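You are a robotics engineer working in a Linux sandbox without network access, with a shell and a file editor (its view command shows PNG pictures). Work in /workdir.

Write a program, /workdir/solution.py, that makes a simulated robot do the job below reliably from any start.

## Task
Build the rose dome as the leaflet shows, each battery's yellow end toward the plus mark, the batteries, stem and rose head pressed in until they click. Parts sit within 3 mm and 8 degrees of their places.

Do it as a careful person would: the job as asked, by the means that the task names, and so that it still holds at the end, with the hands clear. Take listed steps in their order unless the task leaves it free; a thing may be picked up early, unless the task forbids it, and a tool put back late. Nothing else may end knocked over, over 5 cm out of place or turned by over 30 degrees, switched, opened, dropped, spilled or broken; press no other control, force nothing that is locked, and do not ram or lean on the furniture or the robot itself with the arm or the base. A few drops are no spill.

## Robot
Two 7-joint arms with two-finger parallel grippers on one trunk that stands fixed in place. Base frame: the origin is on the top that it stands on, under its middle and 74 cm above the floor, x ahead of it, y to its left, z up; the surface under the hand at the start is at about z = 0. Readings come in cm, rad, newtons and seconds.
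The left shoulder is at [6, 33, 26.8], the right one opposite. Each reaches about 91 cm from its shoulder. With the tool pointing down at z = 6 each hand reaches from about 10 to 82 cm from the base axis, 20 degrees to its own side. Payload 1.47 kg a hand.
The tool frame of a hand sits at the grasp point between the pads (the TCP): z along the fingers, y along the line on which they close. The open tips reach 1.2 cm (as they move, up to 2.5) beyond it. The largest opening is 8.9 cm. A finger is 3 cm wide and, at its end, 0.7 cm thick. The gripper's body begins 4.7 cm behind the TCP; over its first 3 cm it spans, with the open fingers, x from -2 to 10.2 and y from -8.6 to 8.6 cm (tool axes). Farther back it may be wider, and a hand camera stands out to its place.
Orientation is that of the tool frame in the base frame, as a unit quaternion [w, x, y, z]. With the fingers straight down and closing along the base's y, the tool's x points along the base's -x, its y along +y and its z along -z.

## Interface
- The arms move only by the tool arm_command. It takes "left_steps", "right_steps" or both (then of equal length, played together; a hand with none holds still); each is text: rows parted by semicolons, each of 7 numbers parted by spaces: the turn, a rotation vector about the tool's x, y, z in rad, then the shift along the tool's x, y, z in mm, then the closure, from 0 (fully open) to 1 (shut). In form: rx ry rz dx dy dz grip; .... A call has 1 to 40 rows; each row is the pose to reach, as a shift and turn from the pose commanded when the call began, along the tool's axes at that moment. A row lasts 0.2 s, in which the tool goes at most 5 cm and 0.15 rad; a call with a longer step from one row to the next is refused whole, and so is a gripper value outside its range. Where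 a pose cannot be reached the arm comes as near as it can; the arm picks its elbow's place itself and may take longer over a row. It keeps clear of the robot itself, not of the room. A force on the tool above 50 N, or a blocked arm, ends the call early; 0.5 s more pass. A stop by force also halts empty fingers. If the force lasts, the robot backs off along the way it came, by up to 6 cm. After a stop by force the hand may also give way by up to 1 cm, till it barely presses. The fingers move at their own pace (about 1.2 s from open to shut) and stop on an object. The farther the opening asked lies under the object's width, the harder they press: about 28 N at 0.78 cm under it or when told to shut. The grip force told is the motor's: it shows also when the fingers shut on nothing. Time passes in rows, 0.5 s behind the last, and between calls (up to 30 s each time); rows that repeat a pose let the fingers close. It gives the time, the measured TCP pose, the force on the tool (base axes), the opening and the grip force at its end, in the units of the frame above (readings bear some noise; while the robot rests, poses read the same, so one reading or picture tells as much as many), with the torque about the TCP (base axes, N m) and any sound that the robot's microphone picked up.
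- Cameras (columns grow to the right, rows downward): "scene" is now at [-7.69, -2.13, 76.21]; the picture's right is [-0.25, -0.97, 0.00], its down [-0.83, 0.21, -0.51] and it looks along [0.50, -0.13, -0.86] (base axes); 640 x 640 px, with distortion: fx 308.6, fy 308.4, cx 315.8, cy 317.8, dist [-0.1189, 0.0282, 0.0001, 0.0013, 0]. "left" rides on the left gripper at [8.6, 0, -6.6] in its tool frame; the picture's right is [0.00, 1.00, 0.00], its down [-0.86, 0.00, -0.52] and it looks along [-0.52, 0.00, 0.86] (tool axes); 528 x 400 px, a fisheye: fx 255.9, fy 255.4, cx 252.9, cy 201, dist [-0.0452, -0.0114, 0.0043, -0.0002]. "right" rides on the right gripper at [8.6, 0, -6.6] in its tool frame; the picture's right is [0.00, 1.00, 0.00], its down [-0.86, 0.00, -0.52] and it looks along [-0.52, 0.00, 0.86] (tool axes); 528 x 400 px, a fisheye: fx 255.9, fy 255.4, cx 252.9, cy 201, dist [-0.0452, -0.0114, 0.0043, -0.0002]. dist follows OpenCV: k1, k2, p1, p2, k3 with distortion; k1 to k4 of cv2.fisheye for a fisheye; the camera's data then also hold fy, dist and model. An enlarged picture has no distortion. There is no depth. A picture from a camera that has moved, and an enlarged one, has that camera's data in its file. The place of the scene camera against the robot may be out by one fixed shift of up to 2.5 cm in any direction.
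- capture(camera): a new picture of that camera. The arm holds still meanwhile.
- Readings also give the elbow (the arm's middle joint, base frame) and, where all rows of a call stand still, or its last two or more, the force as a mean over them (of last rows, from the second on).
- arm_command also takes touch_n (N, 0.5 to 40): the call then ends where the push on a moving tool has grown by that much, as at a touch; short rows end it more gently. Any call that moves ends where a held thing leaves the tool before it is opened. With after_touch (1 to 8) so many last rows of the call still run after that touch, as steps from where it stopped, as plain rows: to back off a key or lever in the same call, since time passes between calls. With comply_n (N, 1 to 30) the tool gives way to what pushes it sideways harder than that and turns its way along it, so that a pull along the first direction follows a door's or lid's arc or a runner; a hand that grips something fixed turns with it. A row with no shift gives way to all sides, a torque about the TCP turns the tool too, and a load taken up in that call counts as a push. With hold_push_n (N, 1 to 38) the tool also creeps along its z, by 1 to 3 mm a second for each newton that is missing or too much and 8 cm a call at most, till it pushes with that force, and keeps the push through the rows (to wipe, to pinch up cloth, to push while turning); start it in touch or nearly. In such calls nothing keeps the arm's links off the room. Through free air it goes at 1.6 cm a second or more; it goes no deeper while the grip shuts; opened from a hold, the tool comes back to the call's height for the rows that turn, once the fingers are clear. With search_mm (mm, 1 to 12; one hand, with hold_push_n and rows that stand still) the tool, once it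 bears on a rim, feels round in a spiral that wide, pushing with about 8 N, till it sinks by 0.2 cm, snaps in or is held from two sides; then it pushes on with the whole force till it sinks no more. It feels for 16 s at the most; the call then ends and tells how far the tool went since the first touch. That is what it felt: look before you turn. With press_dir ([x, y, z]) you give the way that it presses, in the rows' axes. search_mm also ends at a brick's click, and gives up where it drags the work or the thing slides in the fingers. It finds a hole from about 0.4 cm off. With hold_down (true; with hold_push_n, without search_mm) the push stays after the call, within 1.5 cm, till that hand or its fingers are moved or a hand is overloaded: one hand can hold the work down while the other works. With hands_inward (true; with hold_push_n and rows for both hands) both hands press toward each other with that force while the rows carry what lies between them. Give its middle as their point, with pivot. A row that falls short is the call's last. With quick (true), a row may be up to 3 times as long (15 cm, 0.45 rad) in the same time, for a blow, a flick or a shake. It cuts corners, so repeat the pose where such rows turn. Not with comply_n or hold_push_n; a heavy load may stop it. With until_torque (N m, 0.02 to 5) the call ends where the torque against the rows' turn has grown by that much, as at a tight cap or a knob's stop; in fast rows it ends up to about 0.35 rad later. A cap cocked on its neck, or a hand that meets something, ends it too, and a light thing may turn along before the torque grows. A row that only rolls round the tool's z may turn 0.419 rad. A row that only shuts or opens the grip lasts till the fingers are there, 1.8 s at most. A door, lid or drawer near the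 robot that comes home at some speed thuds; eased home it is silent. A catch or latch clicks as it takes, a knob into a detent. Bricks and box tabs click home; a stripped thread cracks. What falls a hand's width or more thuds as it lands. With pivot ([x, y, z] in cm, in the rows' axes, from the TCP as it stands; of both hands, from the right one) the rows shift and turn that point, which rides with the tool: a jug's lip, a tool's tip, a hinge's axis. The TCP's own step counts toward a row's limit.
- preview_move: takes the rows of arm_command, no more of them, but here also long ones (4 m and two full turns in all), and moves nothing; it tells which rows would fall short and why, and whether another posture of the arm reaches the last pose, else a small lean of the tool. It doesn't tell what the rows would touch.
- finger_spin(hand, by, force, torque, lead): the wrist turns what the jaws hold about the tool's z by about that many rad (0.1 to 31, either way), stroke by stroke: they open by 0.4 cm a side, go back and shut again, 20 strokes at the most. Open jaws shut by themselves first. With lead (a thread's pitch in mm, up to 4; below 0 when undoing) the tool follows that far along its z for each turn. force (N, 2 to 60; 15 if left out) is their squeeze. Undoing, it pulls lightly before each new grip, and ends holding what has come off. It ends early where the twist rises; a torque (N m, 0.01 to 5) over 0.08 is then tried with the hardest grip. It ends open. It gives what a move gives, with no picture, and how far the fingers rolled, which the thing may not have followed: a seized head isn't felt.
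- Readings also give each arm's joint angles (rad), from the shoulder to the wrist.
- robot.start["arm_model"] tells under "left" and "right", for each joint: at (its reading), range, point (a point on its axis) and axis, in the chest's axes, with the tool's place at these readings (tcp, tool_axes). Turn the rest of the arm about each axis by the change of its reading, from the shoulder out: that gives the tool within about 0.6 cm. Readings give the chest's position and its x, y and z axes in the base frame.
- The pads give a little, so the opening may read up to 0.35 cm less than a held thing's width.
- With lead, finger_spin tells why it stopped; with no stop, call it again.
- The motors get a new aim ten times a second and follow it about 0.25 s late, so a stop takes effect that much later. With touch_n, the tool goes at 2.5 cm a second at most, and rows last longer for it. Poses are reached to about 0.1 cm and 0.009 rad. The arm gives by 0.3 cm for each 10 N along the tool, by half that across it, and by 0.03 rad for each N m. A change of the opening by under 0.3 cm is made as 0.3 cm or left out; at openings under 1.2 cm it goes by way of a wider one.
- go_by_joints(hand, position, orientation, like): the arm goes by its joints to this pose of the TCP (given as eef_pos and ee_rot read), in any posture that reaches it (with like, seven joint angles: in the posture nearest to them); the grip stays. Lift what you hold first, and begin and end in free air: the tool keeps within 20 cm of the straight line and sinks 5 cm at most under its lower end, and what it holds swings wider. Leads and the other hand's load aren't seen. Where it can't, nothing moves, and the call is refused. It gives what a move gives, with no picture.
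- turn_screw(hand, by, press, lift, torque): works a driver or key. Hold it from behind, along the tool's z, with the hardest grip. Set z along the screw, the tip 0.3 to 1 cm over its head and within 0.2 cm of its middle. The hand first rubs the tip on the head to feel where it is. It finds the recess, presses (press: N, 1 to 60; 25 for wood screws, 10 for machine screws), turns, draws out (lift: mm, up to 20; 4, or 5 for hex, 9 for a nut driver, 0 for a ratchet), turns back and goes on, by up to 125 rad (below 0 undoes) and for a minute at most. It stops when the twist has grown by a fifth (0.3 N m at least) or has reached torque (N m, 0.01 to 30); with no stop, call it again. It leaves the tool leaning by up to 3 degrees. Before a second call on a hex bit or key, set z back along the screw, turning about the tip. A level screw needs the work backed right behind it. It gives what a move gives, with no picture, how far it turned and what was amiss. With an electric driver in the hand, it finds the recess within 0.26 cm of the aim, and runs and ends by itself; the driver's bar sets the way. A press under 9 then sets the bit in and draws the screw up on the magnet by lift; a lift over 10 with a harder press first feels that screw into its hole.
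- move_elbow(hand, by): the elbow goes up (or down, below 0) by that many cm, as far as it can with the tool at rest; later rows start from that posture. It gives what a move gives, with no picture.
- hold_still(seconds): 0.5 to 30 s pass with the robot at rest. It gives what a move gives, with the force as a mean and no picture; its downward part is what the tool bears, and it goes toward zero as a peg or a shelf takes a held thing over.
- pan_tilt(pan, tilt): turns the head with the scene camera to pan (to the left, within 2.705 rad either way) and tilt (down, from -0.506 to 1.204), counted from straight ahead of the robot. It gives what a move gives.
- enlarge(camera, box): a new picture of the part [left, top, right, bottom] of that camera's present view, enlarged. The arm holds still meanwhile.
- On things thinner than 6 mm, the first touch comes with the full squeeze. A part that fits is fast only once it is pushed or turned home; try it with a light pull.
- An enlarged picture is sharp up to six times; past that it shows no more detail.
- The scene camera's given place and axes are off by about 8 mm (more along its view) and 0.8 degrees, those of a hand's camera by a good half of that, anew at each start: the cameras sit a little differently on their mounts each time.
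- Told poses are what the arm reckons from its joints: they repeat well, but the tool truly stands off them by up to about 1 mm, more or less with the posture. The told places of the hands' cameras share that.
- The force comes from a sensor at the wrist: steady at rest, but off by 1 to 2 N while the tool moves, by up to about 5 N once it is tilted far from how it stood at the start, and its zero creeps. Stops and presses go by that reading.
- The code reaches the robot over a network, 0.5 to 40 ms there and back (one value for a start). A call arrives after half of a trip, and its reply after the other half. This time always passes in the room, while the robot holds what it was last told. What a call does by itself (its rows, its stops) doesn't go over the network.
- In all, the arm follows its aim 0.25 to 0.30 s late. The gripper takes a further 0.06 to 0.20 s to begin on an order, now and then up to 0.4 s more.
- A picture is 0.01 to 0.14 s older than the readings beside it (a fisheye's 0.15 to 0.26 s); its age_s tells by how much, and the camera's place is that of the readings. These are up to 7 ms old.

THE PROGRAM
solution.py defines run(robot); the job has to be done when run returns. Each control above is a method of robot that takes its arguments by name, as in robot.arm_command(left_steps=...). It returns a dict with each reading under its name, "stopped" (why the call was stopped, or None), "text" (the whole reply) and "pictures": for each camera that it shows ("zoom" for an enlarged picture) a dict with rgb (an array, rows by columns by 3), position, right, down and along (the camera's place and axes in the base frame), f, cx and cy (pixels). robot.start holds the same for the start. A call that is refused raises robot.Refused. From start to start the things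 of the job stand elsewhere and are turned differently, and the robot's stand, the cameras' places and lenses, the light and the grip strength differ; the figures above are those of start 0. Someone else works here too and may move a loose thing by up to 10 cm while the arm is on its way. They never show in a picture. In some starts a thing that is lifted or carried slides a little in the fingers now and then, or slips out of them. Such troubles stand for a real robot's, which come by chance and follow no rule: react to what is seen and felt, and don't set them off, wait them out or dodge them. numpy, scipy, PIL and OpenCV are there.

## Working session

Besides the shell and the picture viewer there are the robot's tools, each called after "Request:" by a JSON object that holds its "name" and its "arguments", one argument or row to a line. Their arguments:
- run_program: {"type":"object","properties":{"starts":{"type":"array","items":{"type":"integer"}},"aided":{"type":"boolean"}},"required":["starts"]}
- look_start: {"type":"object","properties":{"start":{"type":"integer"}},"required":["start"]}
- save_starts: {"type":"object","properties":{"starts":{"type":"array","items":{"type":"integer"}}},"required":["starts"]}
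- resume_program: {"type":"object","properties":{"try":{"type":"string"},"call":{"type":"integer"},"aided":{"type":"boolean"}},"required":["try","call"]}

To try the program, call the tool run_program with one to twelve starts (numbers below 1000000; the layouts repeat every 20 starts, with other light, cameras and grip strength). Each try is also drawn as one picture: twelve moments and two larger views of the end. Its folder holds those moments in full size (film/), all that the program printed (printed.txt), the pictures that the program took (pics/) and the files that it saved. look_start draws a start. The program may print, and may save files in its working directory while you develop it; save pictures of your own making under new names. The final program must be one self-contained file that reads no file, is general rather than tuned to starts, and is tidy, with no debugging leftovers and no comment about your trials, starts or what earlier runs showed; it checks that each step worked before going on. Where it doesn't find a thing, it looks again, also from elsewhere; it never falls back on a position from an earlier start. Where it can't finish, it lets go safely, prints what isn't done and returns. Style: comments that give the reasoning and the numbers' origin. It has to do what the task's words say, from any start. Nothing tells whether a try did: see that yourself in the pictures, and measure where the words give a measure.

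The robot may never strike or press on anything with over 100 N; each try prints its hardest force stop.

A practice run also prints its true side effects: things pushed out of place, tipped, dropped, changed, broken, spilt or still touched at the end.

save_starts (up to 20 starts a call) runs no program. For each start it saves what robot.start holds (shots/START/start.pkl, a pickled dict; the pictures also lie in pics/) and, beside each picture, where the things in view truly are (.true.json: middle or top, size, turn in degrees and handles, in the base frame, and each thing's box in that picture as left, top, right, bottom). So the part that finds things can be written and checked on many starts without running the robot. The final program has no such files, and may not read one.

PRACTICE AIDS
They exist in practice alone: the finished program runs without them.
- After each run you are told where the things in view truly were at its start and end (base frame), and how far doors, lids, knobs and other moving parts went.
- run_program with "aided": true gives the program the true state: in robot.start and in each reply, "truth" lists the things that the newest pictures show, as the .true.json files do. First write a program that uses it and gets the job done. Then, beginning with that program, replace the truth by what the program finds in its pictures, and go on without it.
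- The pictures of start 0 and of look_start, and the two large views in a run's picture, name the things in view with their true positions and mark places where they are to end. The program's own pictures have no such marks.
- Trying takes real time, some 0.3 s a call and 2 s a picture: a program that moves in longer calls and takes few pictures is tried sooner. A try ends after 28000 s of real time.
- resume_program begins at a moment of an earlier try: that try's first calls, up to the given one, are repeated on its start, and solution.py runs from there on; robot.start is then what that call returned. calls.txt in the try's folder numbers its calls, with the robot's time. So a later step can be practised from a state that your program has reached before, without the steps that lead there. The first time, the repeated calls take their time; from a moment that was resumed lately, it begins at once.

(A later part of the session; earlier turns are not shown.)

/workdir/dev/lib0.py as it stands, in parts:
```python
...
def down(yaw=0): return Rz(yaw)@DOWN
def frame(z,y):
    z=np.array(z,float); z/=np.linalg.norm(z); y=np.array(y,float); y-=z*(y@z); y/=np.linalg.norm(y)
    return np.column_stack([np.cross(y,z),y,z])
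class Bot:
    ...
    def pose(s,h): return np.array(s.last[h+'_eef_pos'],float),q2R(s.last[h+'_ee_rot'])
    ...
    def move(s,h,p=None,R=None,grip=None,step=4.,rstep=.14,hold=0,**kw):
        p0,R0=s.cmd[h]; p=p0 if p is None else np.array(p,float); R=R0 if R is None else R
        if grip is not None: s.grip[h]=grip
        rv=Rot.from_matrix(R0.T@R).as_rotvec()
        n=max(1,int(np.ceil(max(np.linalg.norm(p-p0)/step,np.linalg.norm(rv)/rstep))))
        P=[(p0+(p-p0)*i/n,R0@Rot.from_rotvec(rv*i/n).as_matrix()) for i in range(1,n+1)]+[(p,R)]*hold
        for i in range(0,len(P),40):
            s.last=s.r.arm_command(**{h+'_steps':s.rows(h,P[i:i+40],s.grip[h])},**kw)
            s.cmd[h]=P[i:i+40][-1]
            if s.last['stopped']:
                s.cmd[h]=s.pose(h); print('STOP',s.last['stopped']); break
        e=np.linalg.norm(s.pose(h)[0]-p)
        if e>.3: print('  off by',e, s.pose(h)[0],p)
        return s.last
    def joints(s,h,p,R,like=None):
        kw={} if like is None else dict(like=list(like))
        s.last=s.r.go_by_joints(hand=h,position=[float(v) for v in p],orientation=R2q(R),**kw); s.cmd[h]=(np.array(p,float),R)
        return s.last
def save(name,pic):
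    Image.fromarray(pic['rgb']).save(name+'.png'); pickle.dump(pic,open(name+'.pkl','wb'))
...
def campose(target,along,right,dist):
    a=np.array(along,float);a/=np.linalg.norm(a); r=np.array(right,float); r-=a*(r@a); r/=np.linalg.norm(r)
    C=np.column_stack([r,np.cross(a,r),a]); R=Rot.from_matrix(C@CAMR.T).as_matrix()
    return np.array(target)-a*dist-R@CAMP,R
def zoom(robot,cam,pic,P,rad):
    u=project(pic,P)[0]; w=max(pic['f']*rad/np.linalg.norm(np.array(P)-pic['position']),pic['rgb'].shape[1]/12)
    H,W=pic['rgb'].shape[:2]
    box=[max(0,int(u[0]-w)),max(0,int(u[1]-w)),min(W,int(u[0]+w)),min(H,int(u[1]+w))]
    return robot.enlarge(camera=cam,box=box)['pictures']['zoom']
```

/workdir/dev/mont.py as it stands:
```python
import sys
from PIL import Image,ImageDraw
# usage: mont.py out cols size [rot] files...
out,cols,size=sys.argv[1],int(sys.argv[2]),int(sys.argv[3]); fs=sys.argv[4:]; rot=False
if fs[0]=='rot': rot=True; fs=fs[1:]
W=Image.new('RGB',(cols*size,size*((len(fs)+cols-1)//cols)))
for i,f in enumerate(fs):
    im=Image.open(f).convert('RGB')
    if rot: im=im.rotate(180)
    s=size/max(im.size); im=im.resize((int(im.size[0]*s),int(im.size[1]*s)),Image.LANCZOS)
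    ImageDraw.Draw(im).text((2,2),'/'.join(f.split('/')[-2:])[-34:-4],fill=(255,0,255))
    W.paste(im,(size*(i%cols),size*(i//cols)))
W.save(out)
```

View /tmp/a.png

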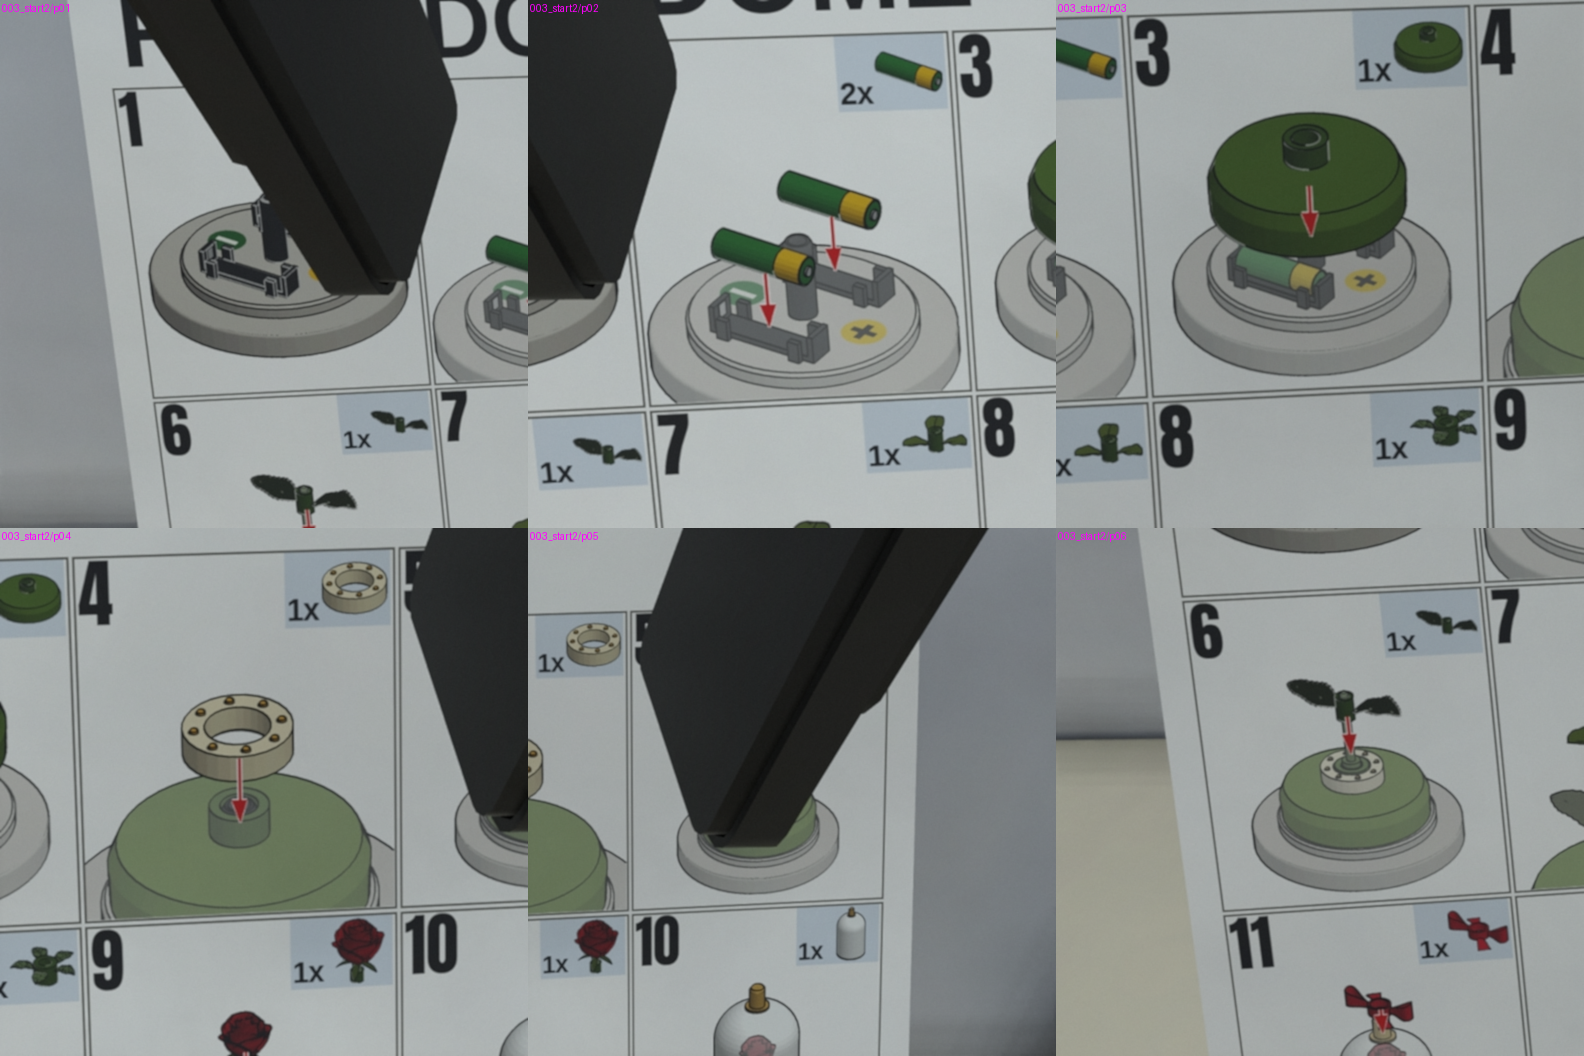

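View /tmp/b.png

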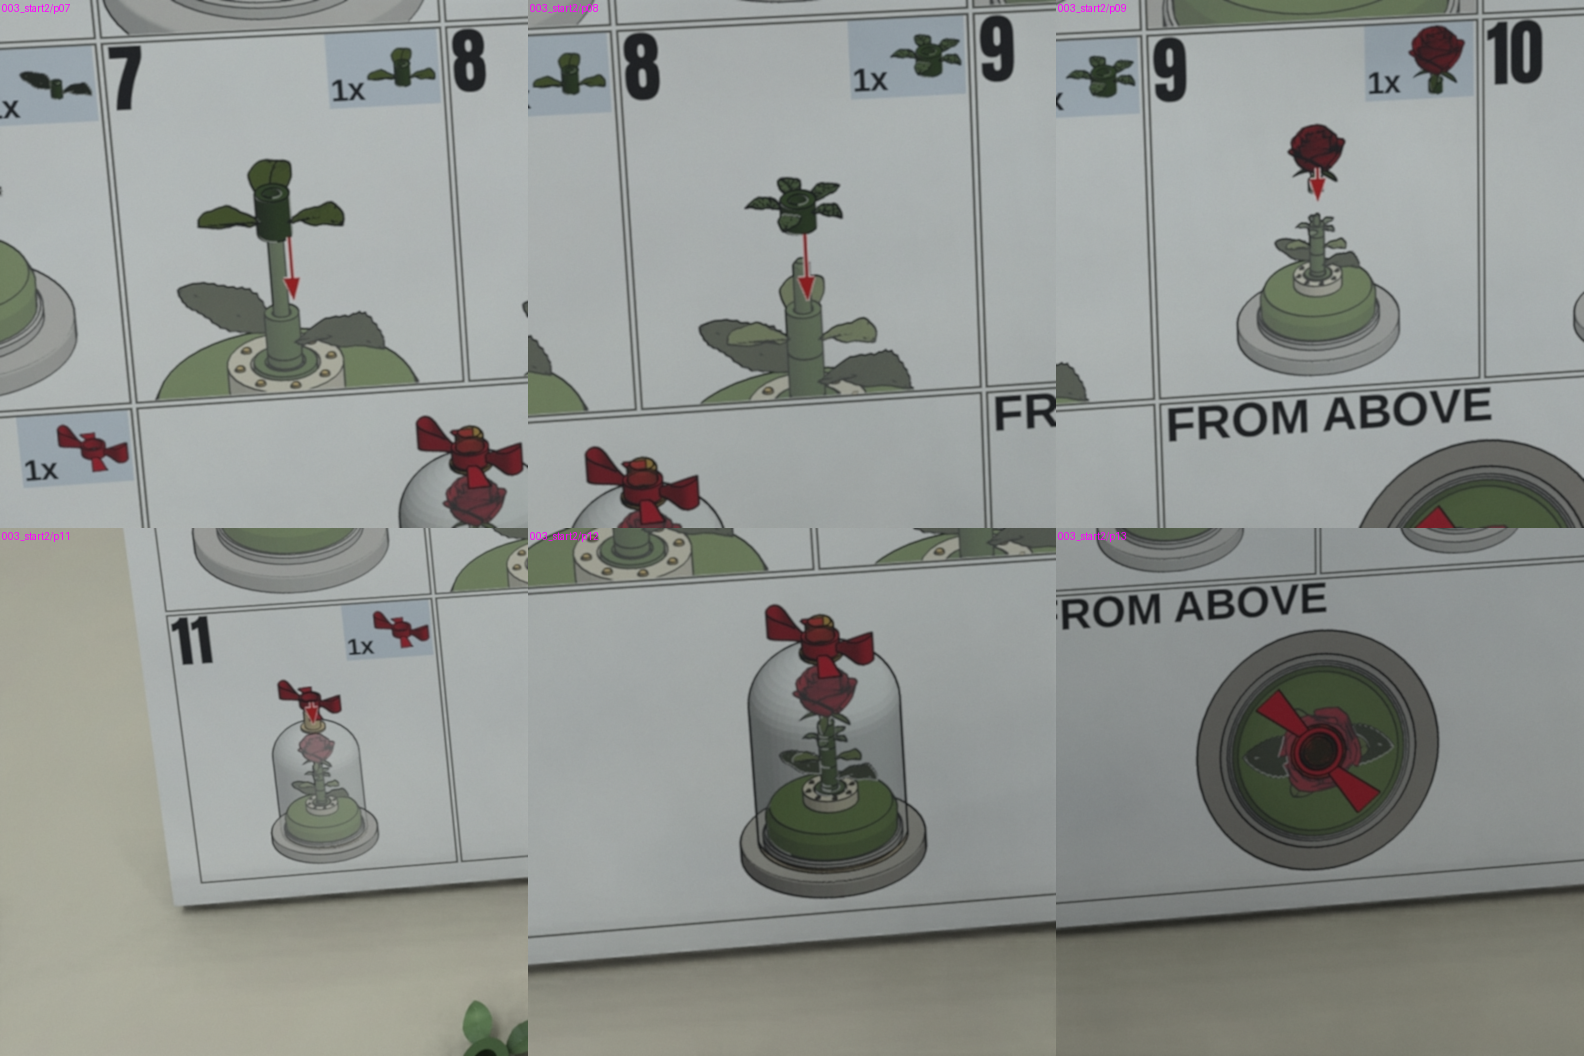

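```bash
cd /workdir; cat dev/lib0.py > solution.py; cat >> solution.py <<'E'
def run(robot):
    b=Bot(robot)
    T=robot.start['truth']
    b.move('left',[30,50,35])
    b.move('right',[30,-50,35])
    for h in('left','right'):
        for i,t in enumerate(T):
            n=t['name'].split()[-1]+str(i)
            if t['name'] in('leaflet','floral foam block'): continue
            c=np.array(t['centre'])
            if (c[1]>5)!=(h=='left'): continue
            big=max(t['size'])
            for k,(al,rt) in enumerate([([0,0,-1],[0,1,0]),([.75,0,-.66],[0,1,0])]):
                d=22+ (big-5)*.8 if big>5 else 22
                if k==1 and c[0]<30: al=[0,.75 if h=='right' else -.75,-.66]; rt=[-1,0,0] if h=='right' else [1,0,0]
                p,R=campose(c,al,rt,d)
                q=b.cmd[h][0].copy(); q[2]=30; b.move(h,q)
                b.move(h,[p[0],p[1],30],R); b.move(h,p)
                pic=robot.capture(camera=h)['pictures'][h]
                save(f'{n}_{k}',zoom(robot,h,pic,c,big*.7))
        q=b.cmd[h][0].copy(); q[2]=30; b.move(h,q)
        b.move(h,[30,50 if h=='left' else -50,35],down())
E
```

```text
(no output)
```

Request:
{"name": "run_program", "arguments": {
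  "starts": [1],
  "aided": true
}}

```text
start 1: the program ran to its end; ended at 169 s after 146 calls; force stops 0; side effects: none; picture: runs/004_start1/film.png
truly, at the start (base frame, cm): marble dome base middle [33.2, 2.5, 3.2], turned -170.0 degrees; moss cover middle [17.3, -16.1, 2.0], turned -151.0 degrees; light ring middle [29.4, 28.4, 0.6], turned -151.0 degrees; large leaf pair middle [19.1, 30.6, 0.9], turned -153.0 degrees; small leaf trio middle [34.9, 46.8, 1.0], turned -14.0 degrees; sepal star middle [48.6, 11.6, 0.6], turned 72.0 degrees; clear dome middle [38.7, -14.6, 10.4], turned -169.0 degrees; satin bow middle [33.0, -33.3, 1.4], turned -67.0 degrees; battery middle [15.7, 1.4, 0.7], turned -145.0 degrees; battery middle [46.7, 5.3, 0.7], turned 97.0 degrees; rose stem middle [47.8, 44.0, 5.1], turned -90.0 degrees; silk rose head middle [57.7, 44.0, 2.0], turned -12.0 degrees; leaflet middle [63.9, 8.1, 13.3], turned -90.0 degrees; battery rest middle [28.3, 19.5, 0.6], turned -90.0 degrees; peg board middle [43.8, 35.5, 1.4], turned -90.0 degrees
truly, at the end (base frame, cm): marble dome base middle [33.2, 2.5, 3.2], turned -170.0 degrees; moss cover middle [17.3, -16.1, 2.0], turned -151.0 degrees; light ring middle [29.4, 28.4, 0.6], turned -151.0 degrees; large leaf pair middle [19.1, 30.6, 0.9], turned -153.0 degrees; small leaf trio middle [34.9, 46.8, 1.0], turned -14.0 degrees; sepal star middle [48.6, 11.6, 0.6], turned 72.0 degrees; clear dome middle [38.7, -14.6, 10.4], turned -169.0 degrees; satin bow middle [33.0, -33.3, 1.4], turned -67.0 degrees; battery middle [15.7, 1.4, 0.7], turned -145.0 degrees; battery middle [46.7, 5.3, 0.7], turned 97.0 degrees; rose stem middle [47.8, 44.0, 5.1], turned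 -90.0 degrees; silk rose head middle [57.7, 44.0, 2.0], turned -12.0 degrees
 [15.56 33.08 45.32] [28.3        27.62939983 30.        ]
  off by 28.1507522669717 [32.93 41.91 53.06] [47.74935063 35.5        30.        ]
  off by 27.993184237394814 [33.49 42.   51.7 ] [47.74935063 35.5        28.5043262 ]
  off by 28.15368299501406 [32.94 41.91 53.07] [47.74935063 35.5        30.        ]
  off by 20.270453445469805 [12.98 40.77 44.56] [26.06146715 35.5        30.        ]
  off by 19.143479635166074 [15.95 41.21 37.49] [26.06146715 35.5        22.27070486]
  off by 20.38794180181417 [12.95 40.76 44.7 ] [26.06146715 35.5        30.        ]
  off by 23.546093094184435 [13.7  55.19 51.18] [30. 50. 35.]
  off by 10.635656036716549 [ 17.33 -25.55  26.37] [ 17.3        -25.73082686  15.7359236 ]
  off by 10.620824622801466 [ 17.32 -25.6   40.62] [ 17.3        -25.73082686  30.        ]
  off by 10.630955615919971 [ 42.74 -14.49  40.63] [ 42.64935063 -14.6         30.        ]
  off by 10.556321699361163 [ 42.71 -14.5   45.5 ] [ 42.64935063 -14.6         34.9443262 ]
  off by 10.621525334041099 [ 42.65 -14.42  40.62] [ 42.64935063 -14.6         30.        ]
  off by 10.580958550517096 [ 22.96 -14.48  40.58] [ 22.88329376 -14.6         30.        ]
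  off by 10.601283132143216 [ 22.95 -14.49  40.18] [ 22.88329376 -14.6         29.57949745]
  off by 10.600511767027804 [ 22.95 -14.52  40.6 ] [ 22.88329376 -14.6         30.        ]
  off by 10.610381728367596 [ 36.95 -33.21  40.61] [ 36.94935063 -33.3         30.        ]
  off by 10.615992877650935 [ 36.93 -33.22  27.52] [ 36.94935063 -33.3         16.9043262 ]
  off by 10.710919075146888 [ 36.94 -33.16  40.71] [ 36.94935063 -33.3         30.        ]
  off by 10.56106529028023 [ 23.97 -33.15  40.56] [ 23.96974395 -33.3         30.        ]
  off by 12.083097045272925 [ 24.02 -33.2   26.69] [ 23.96974395 -33.3         14.60742128]
  off by 12.13105952448376 [ 23.98 -33.14  42.13] [ 23.96974395 -33.3         30.        ]
  off by 11.982421341544962 [19.82  1.57 41.98] [19.64935063  1.4        30.        ]
  off by 11.96595905060685 [19.67  1.48 24.57] [19.64935063  1.4        12.6043262 ]
  off by 12.010941566241186 [19.74  1.52 42.01] [19.64935063  1.4        30.        ]
  off by 12.021531789091508 [15.74 -4.74 42.02] [15.7        -4.92768739 30.        ]
  off by 11.982350587740989 [15.79 -4.76 23.51] [15.7        -4.92768739 11.52916086]
  off by 12.06067593750078 [15.7  -4.8  42.06] [15.7        -4.92768739 30.        ]
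  off by 12.08067878887606 [ 29.9  -49.92  47.08] [ 30. -50.  35.]
```

```bash
cd /workdir; d=$(ls -d runs/* | tail -1); ls $d/*_[01].png; python3 dev/mont.py /tmp/a.png 4 440 $(ls $d/*_[01].png | head -12);  python3 dev/mont.py /tmp/b.png 4 440 $(ls $d/*_[01].png | tail -n +13)
```

```text
runs/004_start1/base0_0.png
runs/004_start1/base0_1.png
runs/004_start1/battery8_0.png
runs/004_start1/battery8_1.png
runs/004_start1/battery9_0.png
runs/004_start1/battery9_1.png
runs/004_start1/board14_0.png
runs/004_start1/board14_1.png
runs/004_start1/bow7_0.png
runs/004_start1/bow7_1.png
runs/004_start1/cover1_0.png
runs/004_start1/cover1_1.png
runs/004_start1/dome6_0.png
runs/004_start1/dome6_1.png
runs/004_start1/head11_0.png
runs/004_start1/head11_1.png
runs/004_start1/pair3_0.png
runs/004_start1/pair3_1.png
runs/004_start1/rest13_0.png
runs/004_start1/rest13_1.png
runs/004_start1/ring2_0.png
runs/004_start1/ring2_1.png
runs/004_start1/star5_0.png
runs/004_start1/star5_1.png
runs/004_start1/stem10_0.png
runs/004_start1/stem10_1.png
runs/004_start1/trio4_0.png
runs/004_start1/trio4_1.png
```

View /tmp/a.png

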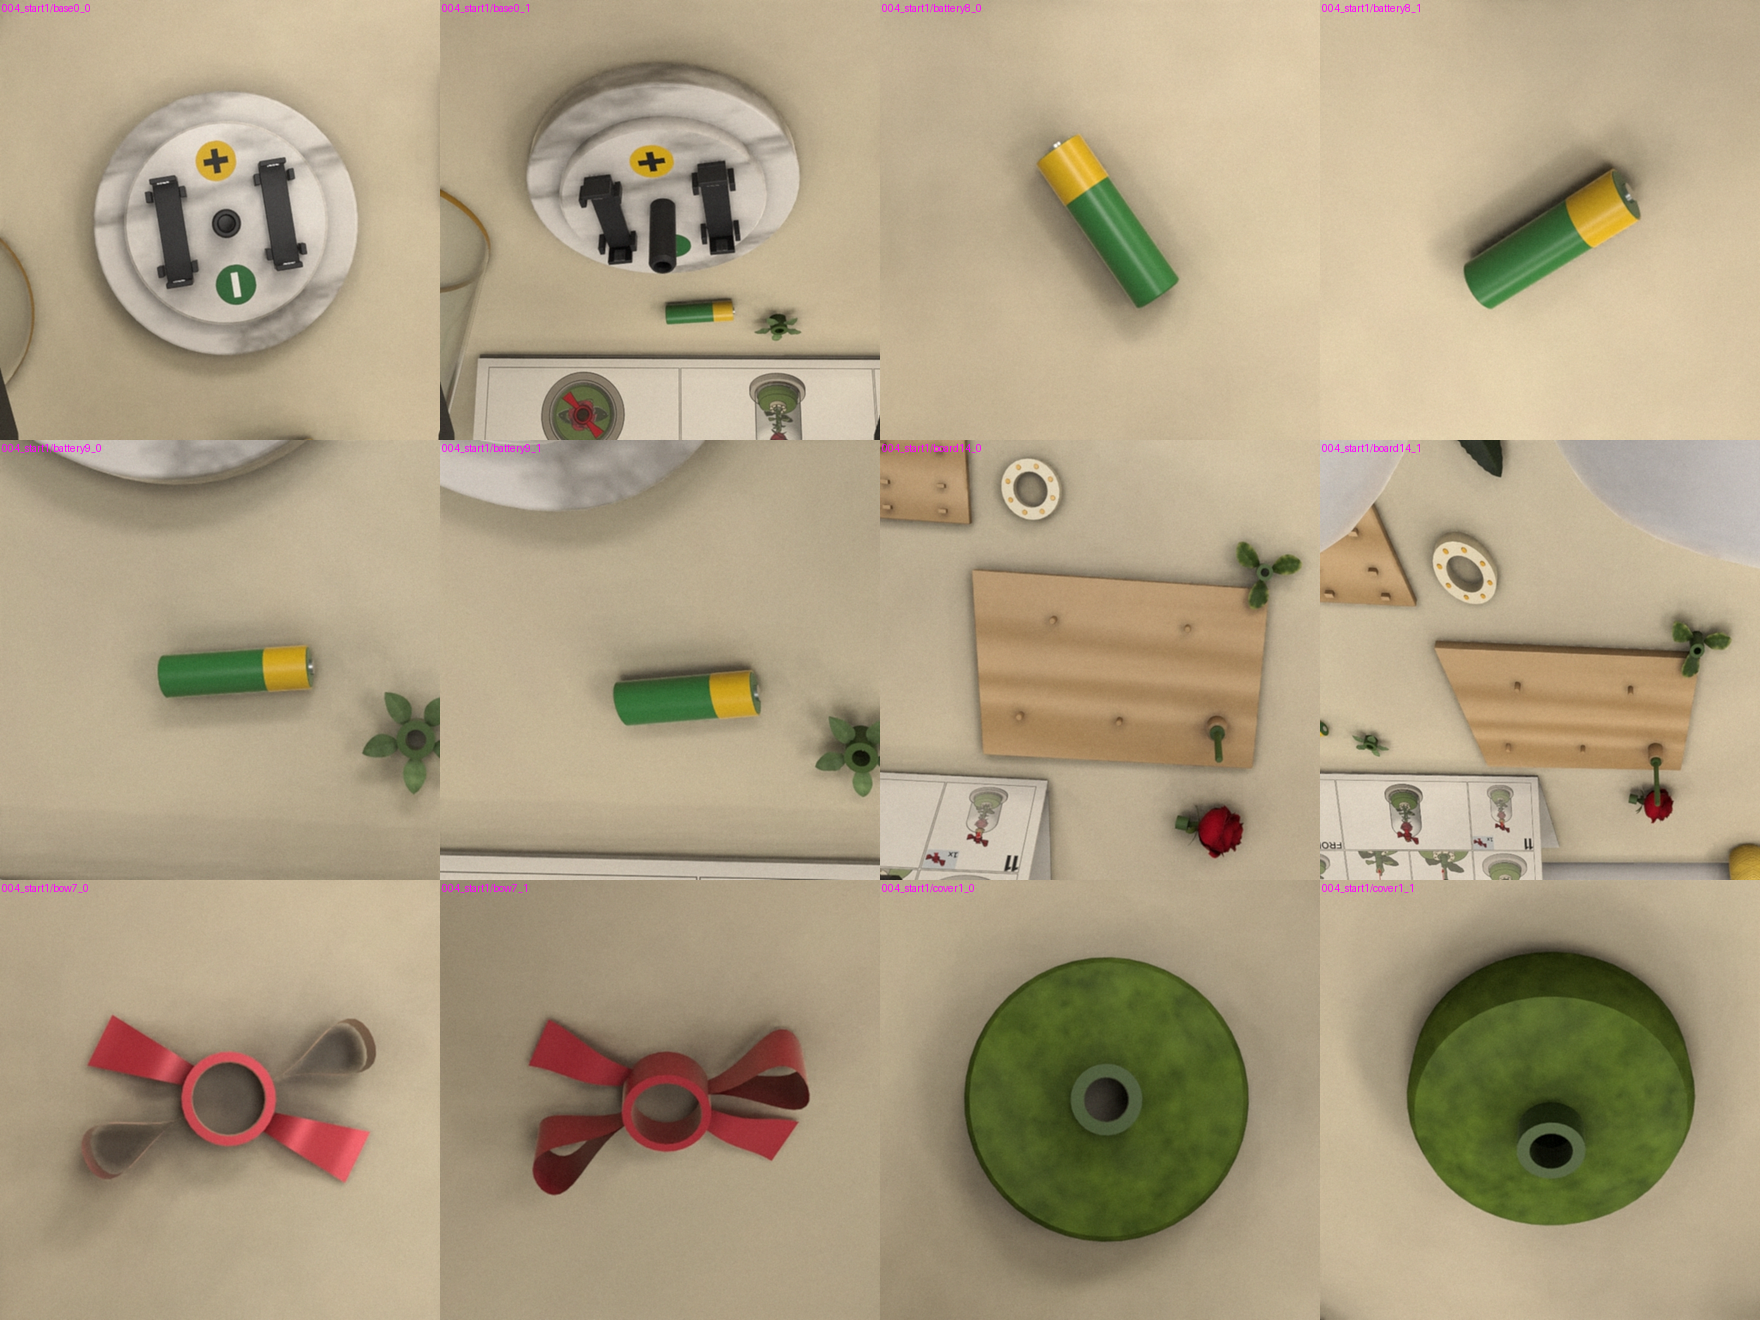

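View /tmp/b.png

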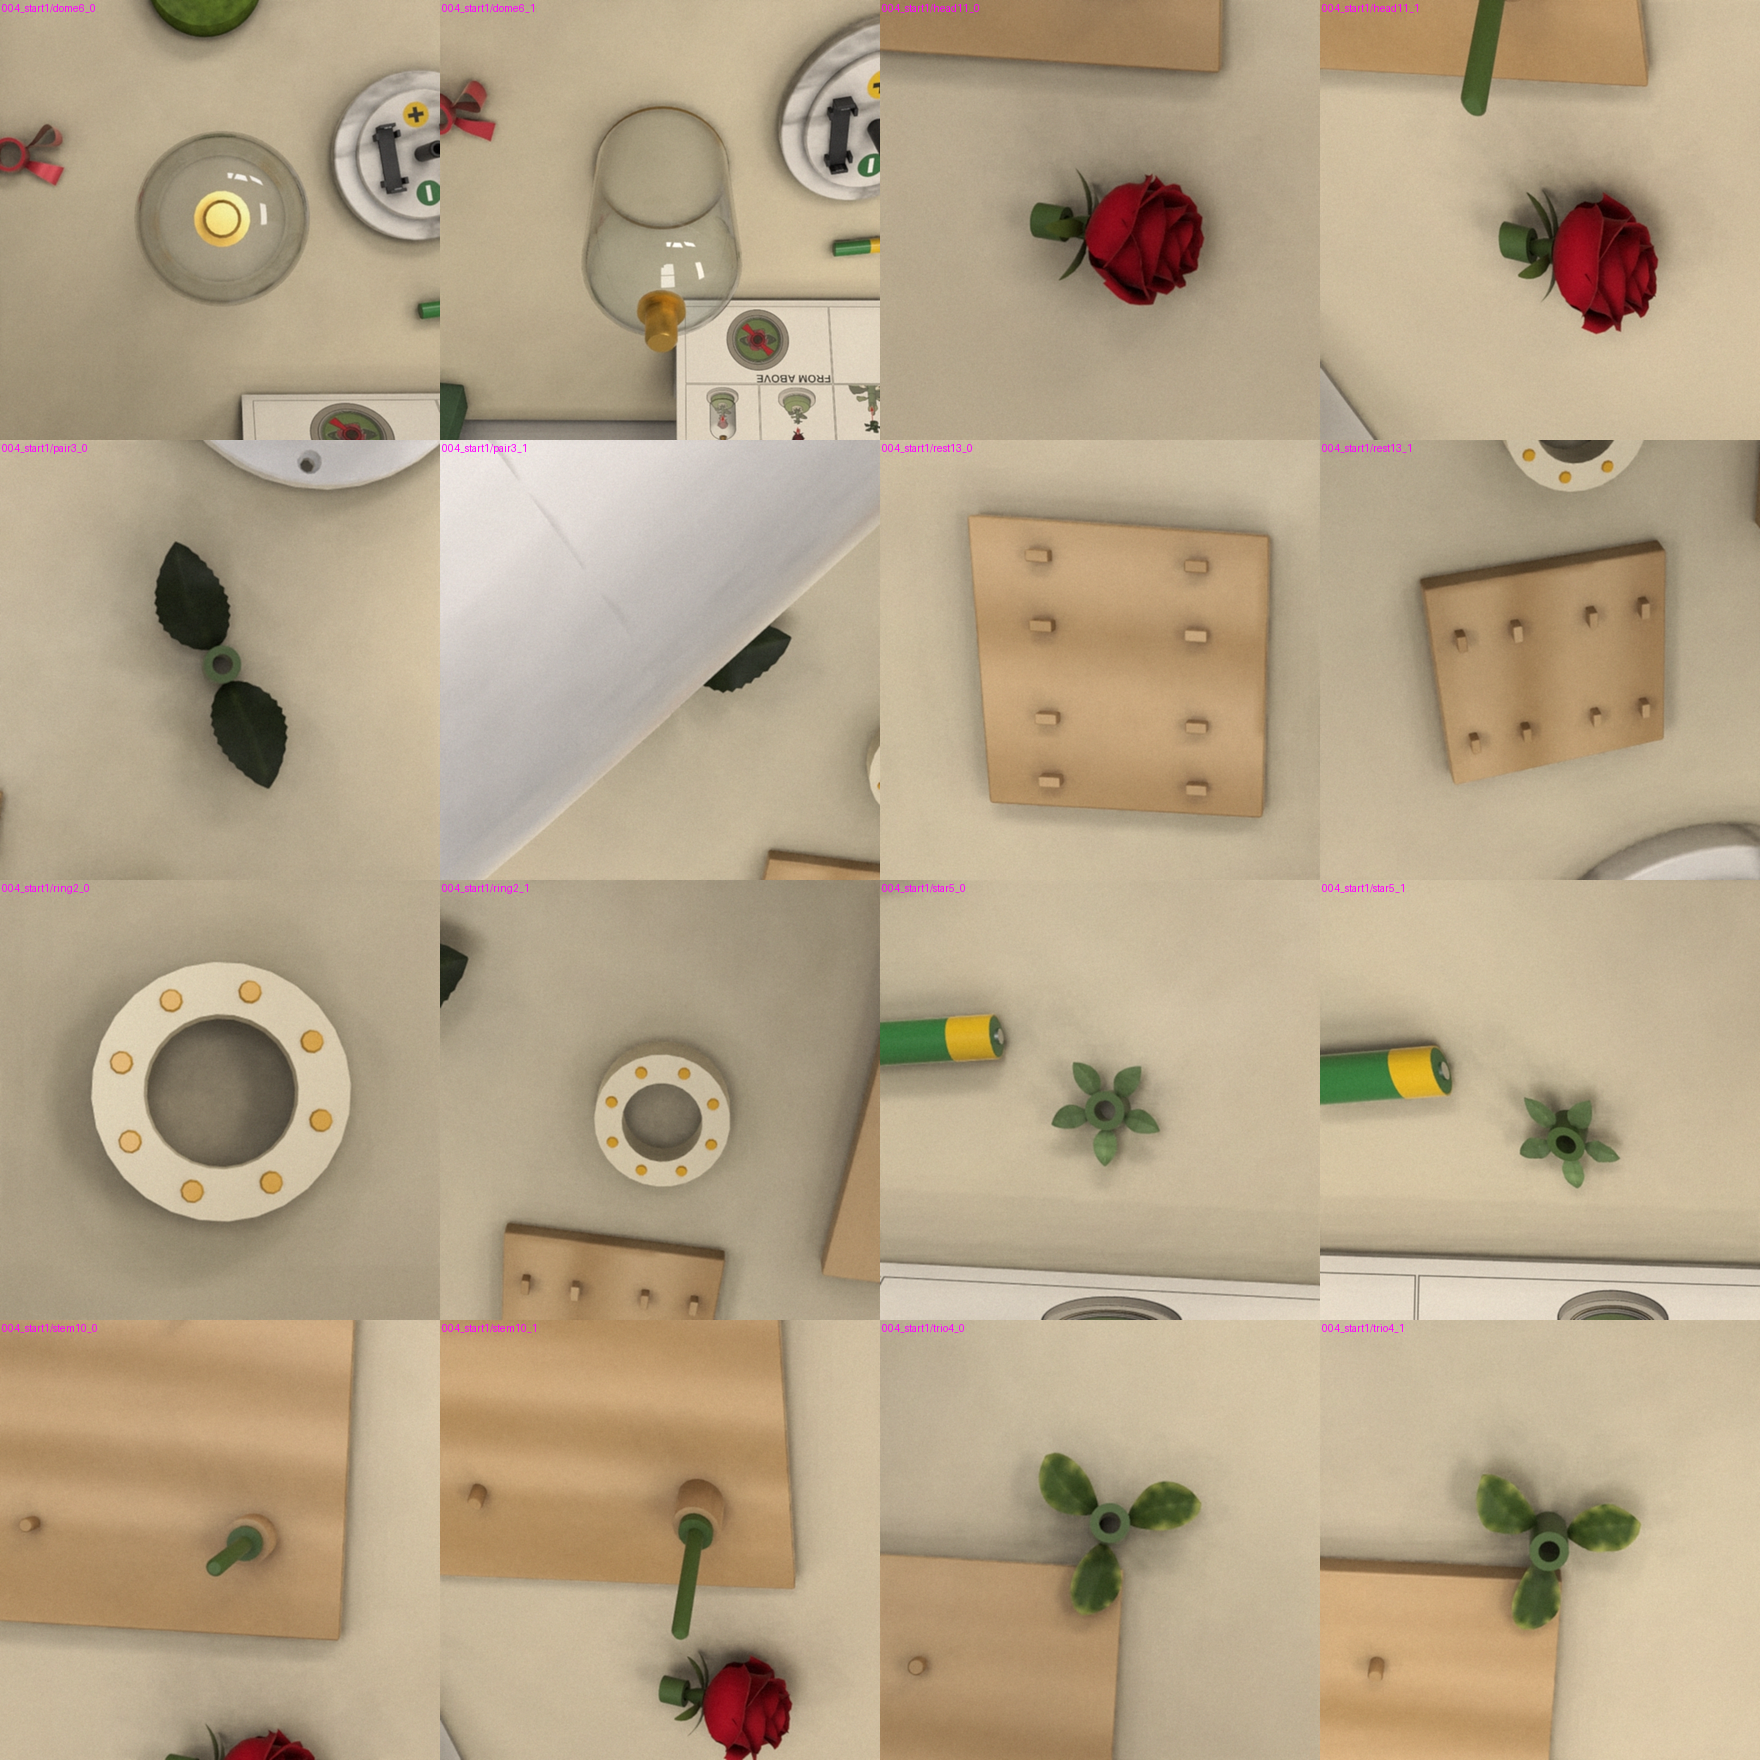

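```bash
cd /workdir; cat > dev/truth.py <<'E'
import json,pickle
def truth(s):
    th={}
    for c in ['scene','left','right']:
        for t in json.load(open(f'/workdir/shots/{s%20}/pics/000_{c}.true.json'))['things']:
            th[(t['name'],tuple(t['centre']))]=t
    return list(th.values())
E
cat > /tmp/plot.py <<'E'
import sys; sys.path.insert(0,'dev')
from truth import *
import numpy as np,cv2
S=3.4
W=np.full((4*290,5*400,3),255,np.uint8)
for s in range(20):
    im=np.full((290,400,3),255,np.uint8)
    f=lambda x,y:(int(200-y*S*.85),int(270-x*S*.85))
    for y in(33,-33): cv2.circle(im,f(6,y),int(6.3*S*.85),(0,0,0),1)
    cv2.circle(im,f(0,0),int(5*S*.85),(0,0,0),1)
    for t in truth(s):
        x,y,z=t['centre'];a=np.radians(t['yaw']);l,w,h=t['size'];n=t['name']
        col={'rose stem':(0,120,0),'silk rose head':(0,0,255),'satin bow':(128,0,255),'battery':(0,180,220),'clear dome':(255,100,0),'moss cover':(0,160,80),'marble dome base':(100,100,100),'light ring':(200,0,200)}.get(n,(0,90,0) if 'lea' in n and n!='leaflet' or 'sepal' in n else (60,100,150))
        if l==w and n!='battery rest': cv2.circle(im,f(x,y),int(l/2*S*.85),col,2)
        else:
            P=[f(x+np.cos(a)*u*l/2-np.sin(a)*v*w/2,y+np.sin(a)*u*l/2+np.cos(a)*v*w/2) for u,v in[(1,1),(1,-1),(-1,-1),(-1,1)]]
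            cv2.polylines(im,[np.array(P)],True,col,1)
        if n=='silk rose head': cv2.arrowedLine(im,f(x,y),f(x+6*np.cos(a),y+6*np.sin(a)),col,1)
        if n not in('leaflet','peg board','floral foam block','rose stem') and (t['tilt'] or t['foot_top_z'][0]>0.05): print(s,n,t['centre'],t['yaw'],t['tilt'],t['foot_top_z'],end=' | ')
    print()
    cv2.putText(im,str(s),(3,15),0,.6,(0,0,0)); cv2.rectangle(im,(0,0),(399,289),(0,0,0))
    W[s//5*290:s//5*290+290,s%5*400:s%5*400+400]=im
cv2.imwrite('/tmp/a.png',W)
print({t['name'] for s in range(20) for t in truth(s)})
E
python3 /tmp/plot.py
```

```text
0 sepal star [36.1, 31.0, 1.6] 112.0 0 [1.0, 2.2] | 0 silk rose head [15.5, -4.8, 2.0] 95.0 78 [-2.1, 6.2] | 
1 small leaf trio [34.9, 46.8, 1.0] -14.0 5 [-0.2, 2.2] | 1 silk rose head [57.7, 44.0, 2.0] -12.0 77 [-2.2, 6.2] | 
2 large leaf pair [42.5, 49.9, 1.9] 100.0 0 [1.0, 2.9] | 2 silk rose head [31.2, 27.7, 3.6] -73.0 123 [-0.8, 8.0] | 
3 silk rose head [31.9, 17.7, 2.2] 167.0 84 [-1.5, 6.0] | 
4 silk rose head [49.2, 33.5, 2.0] -153.0 77 [-2.2, 6.2] | 
5 small leaf trio [44.0, 38.1, 1.9] -176.0 0 [1.0, 2.8] | 5 silk rose head [21.6, 15.7, 3.2] -121.0 80 [-0.2, 6.5] | 
6 small leaf trio [44.1, 12.5, 0.9] 7.0 2 [-0.1, 1.9] | 6 silk rose head [18.0, 23.3, 2.0] -108.0 77 [-2.2, 6.2] | 
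7 large leaf pair [37.8, 35.4, 1.9] 38.0 0 [1.0, 2.9] | 7 small leaf trio [19.1, 0.2, 1.7] 66.0 0 [0.8, 2.6] | 7 silk rose head [23.4, 20.9, 2.0] -109.0 77 [-2.2, 6.2] | 
8 small leaf trio [50.3, 33.0, 1.9] 12.0 0 [1.0, 2.8] | 8 silk rose head [8.7, 12.0, 2.0] 88.0 77 [-2.2, 6.2] | 
9 small leaf trio [46.4, 27.4, 1.9] 97.0 0 [1.0, 2.8] | 9 silk rose head [50.4, 14.1, 2.5] -126.0 73 [-1.1, 6.1] | 
10 silk rose head [57.6, 45.3, 2.0] 78.0 77 [-2.2, 6.2] | 
11 large leaf pair [46.0, 42.0, 1.9] -80.0 0 [1.0, 2.9] | 11 silk rose head [60.4, 29.8, 2.3] 23.0 88 [-1.3, 5.9] | 
12 large leaf pair [43.2, 26.8, 1.9] -110.0 0 [1.0, 2.9] | 12 silk rose head [28.9, 28.4, 2.0] 141.0 77 [-2.2, 6.2] | 
13 small leaf trio [30.1, 26.6, 1.9] -60.0 0 [1.0, 2.8] | 13 silk rose head [50.3, 13.3, 2.0] 109.0 77 [-2.2, 6.2] | 
14 silk rose head [29.0, 34.5, 2.7] -147.0 111 [-1.2, 6.6] | 
15 silk rose head [54.8, 47.4, 2.0] -133.0 77 [-2.2, 6.2] | 
16 small leaf trio [40.4, 20.3, 1.9] 153.0 0 [1.0, 2.8] | 16 silk rose head [34.5, 27.5, 3.3] -93.0 86 [-0.1, 6.7] | 
17 silk rose head [19.9, 17.0, 2.0] -27.0 77 [-2.2, 6.2] | 
18 large leaf pair [39.6, 26.9, 1.9] 136.0 0 [1.0, 2.9] | 18 silk rose head [32.5, 29.5, 2.7] 2.0 136 [-1.7, 7.1] | 
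19 large leaf pair [50.2, 34.0, 1.9] -114.0 0 [1.0, 2.9] | 19 silk rose head [26.2, 48.2, 2.0] 140.0 77 [-2.2, 6.2] | 
{'clear dome', 'light ring', 'floral foam block', 'large leaf pair', 'battery rest', 'marble dome base', 'battery', 'rose stem', 'small leaf trio', 'moss cover', 'sepal star', 'satin bow', 'silk rose head', 'leaflet', 'peg board'}
```

View /tmp/a.png

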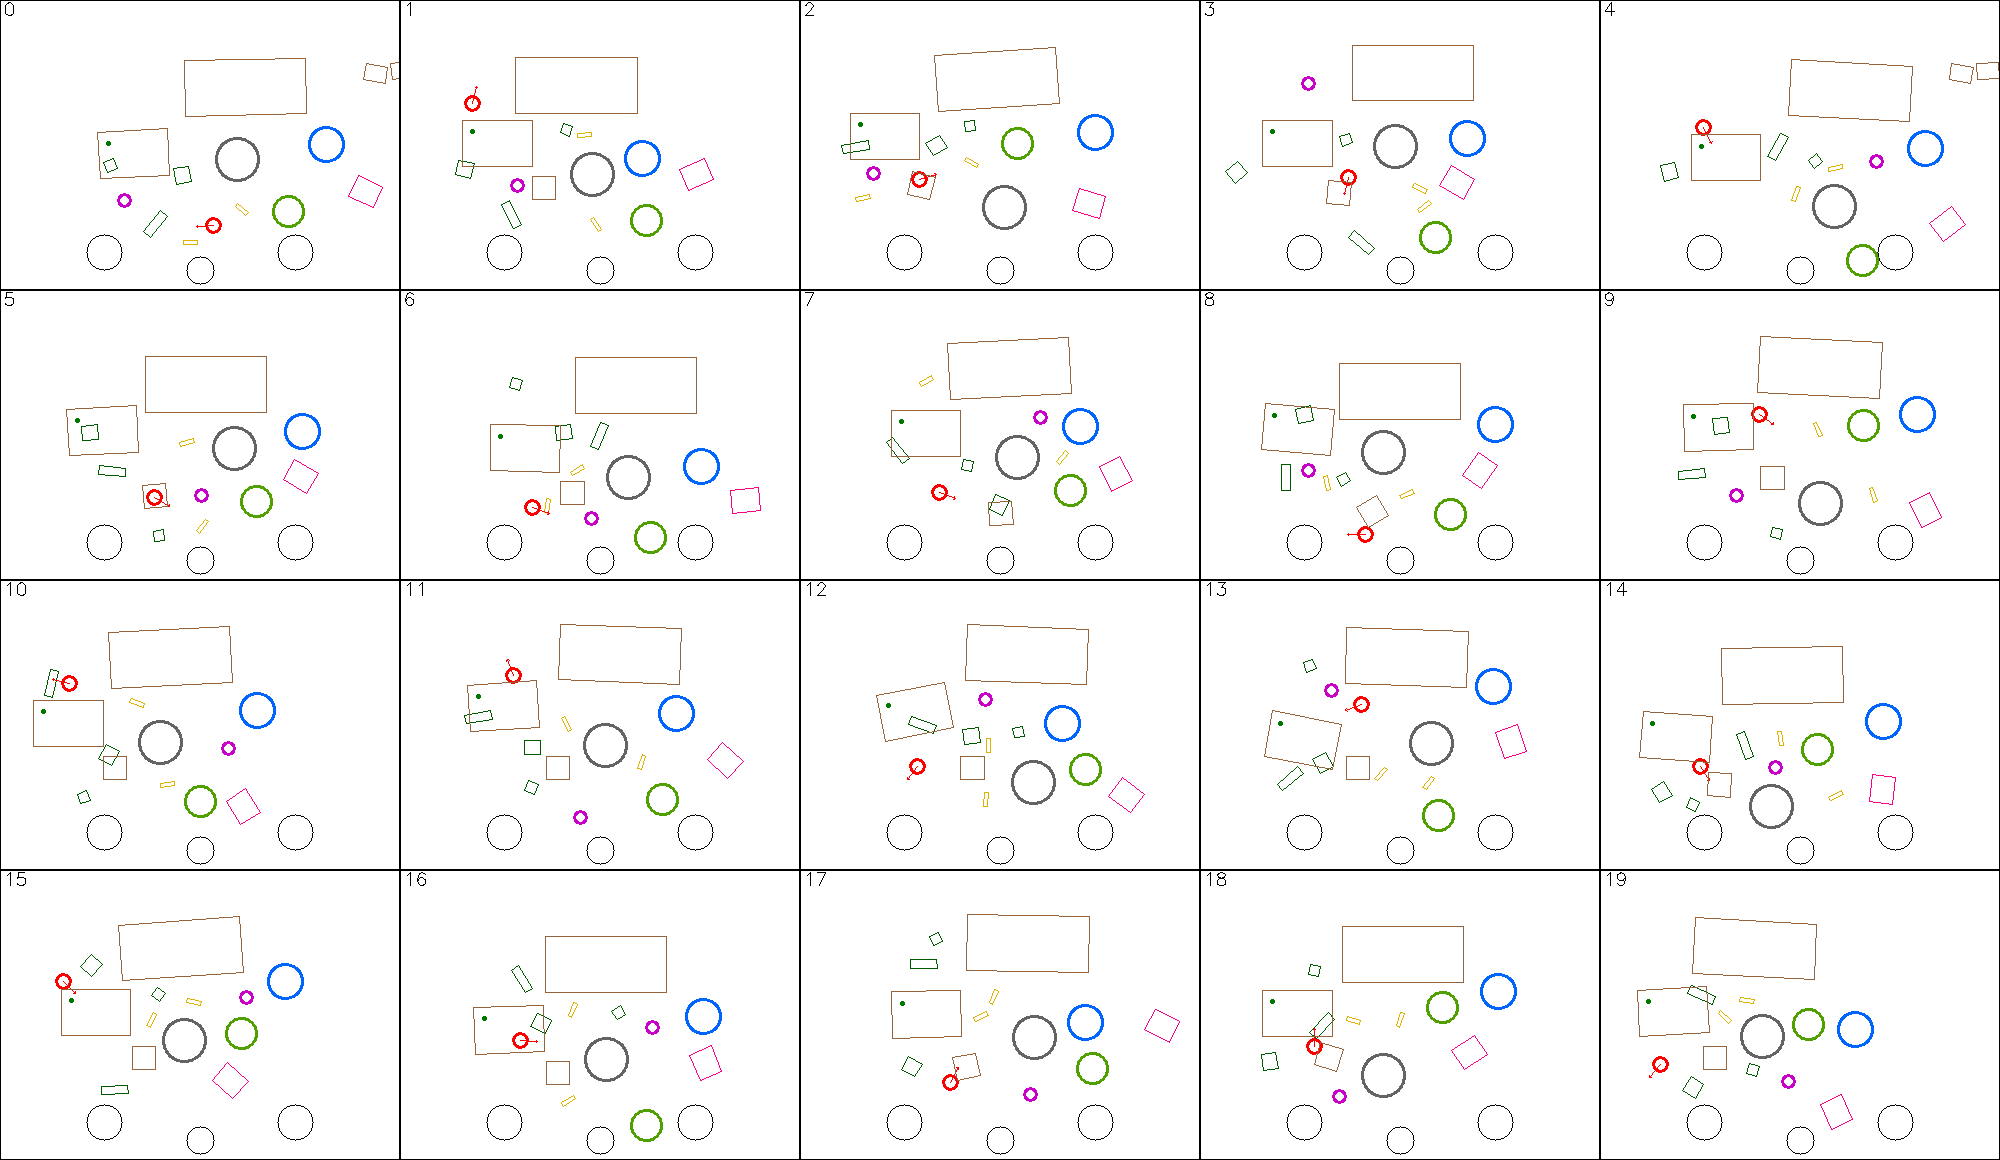

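```bash
cd /workdir
sed -i 's/if e>.3: print/if e>.3: s.cmd[h]=s.pose(h); print/' dev/lib0.py
cat dev/lib0.py > solution.py; cat >> solution.py <<'E'
def run(robot):
    b=Bot(robot)
    b.move('left',[30,50,35])
    for g in [.1,.3,.5,.7,.8,.85,.9,.95,1,.5]:
        r=b.move('right',grip=g); print(g,r['right_finger_gap'],r['right_finger_force'],r['clock'])
    r=robot.preview_move(right_steps='0 0 0 0 0 100 0; 0 0 0 450 0 280 0; 0 0 3 0 0 0 0;0 0 -3 0 0 0 0'); print(r.keys(),r['text'])
    r=robot.preview_move(right_steps='0 0 0 0 0 100 0'); print(r['text'])
    c=robot.start['pictures']['scene']
    P=c['position']+c['along']*52
    for k,(z,y) in enumerate([(-c['right'],c['along']),(-c['right'],c['down'])]):
        R=frame(z,y)
        t=time.time(); r=b.joints('right',P+z*9,R); print(r['text'],time.time()-t)
        for g in [0,.8]:
            b.move('right',grip=g)
            pic=robot.capture(camera='scene')['pictures']['scene']
            z_=zoom(robot,'scene',pic,P,17); z_['tool']=b.pose('right'); save(f'g{k}_{g}',z_)
            if k==0: save(f'h_{g}',robot.capture(camera='right')['pictures']['right'])
    b.move('right',grip=1); save(f'h_1',robot.capture(camera='right')['pictures']['right'])
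    save('z_1',robot.enlarge(camera='right',box=[153,190,353,390])['pictures']['zoom'])
E
```

```text
(no output)
```

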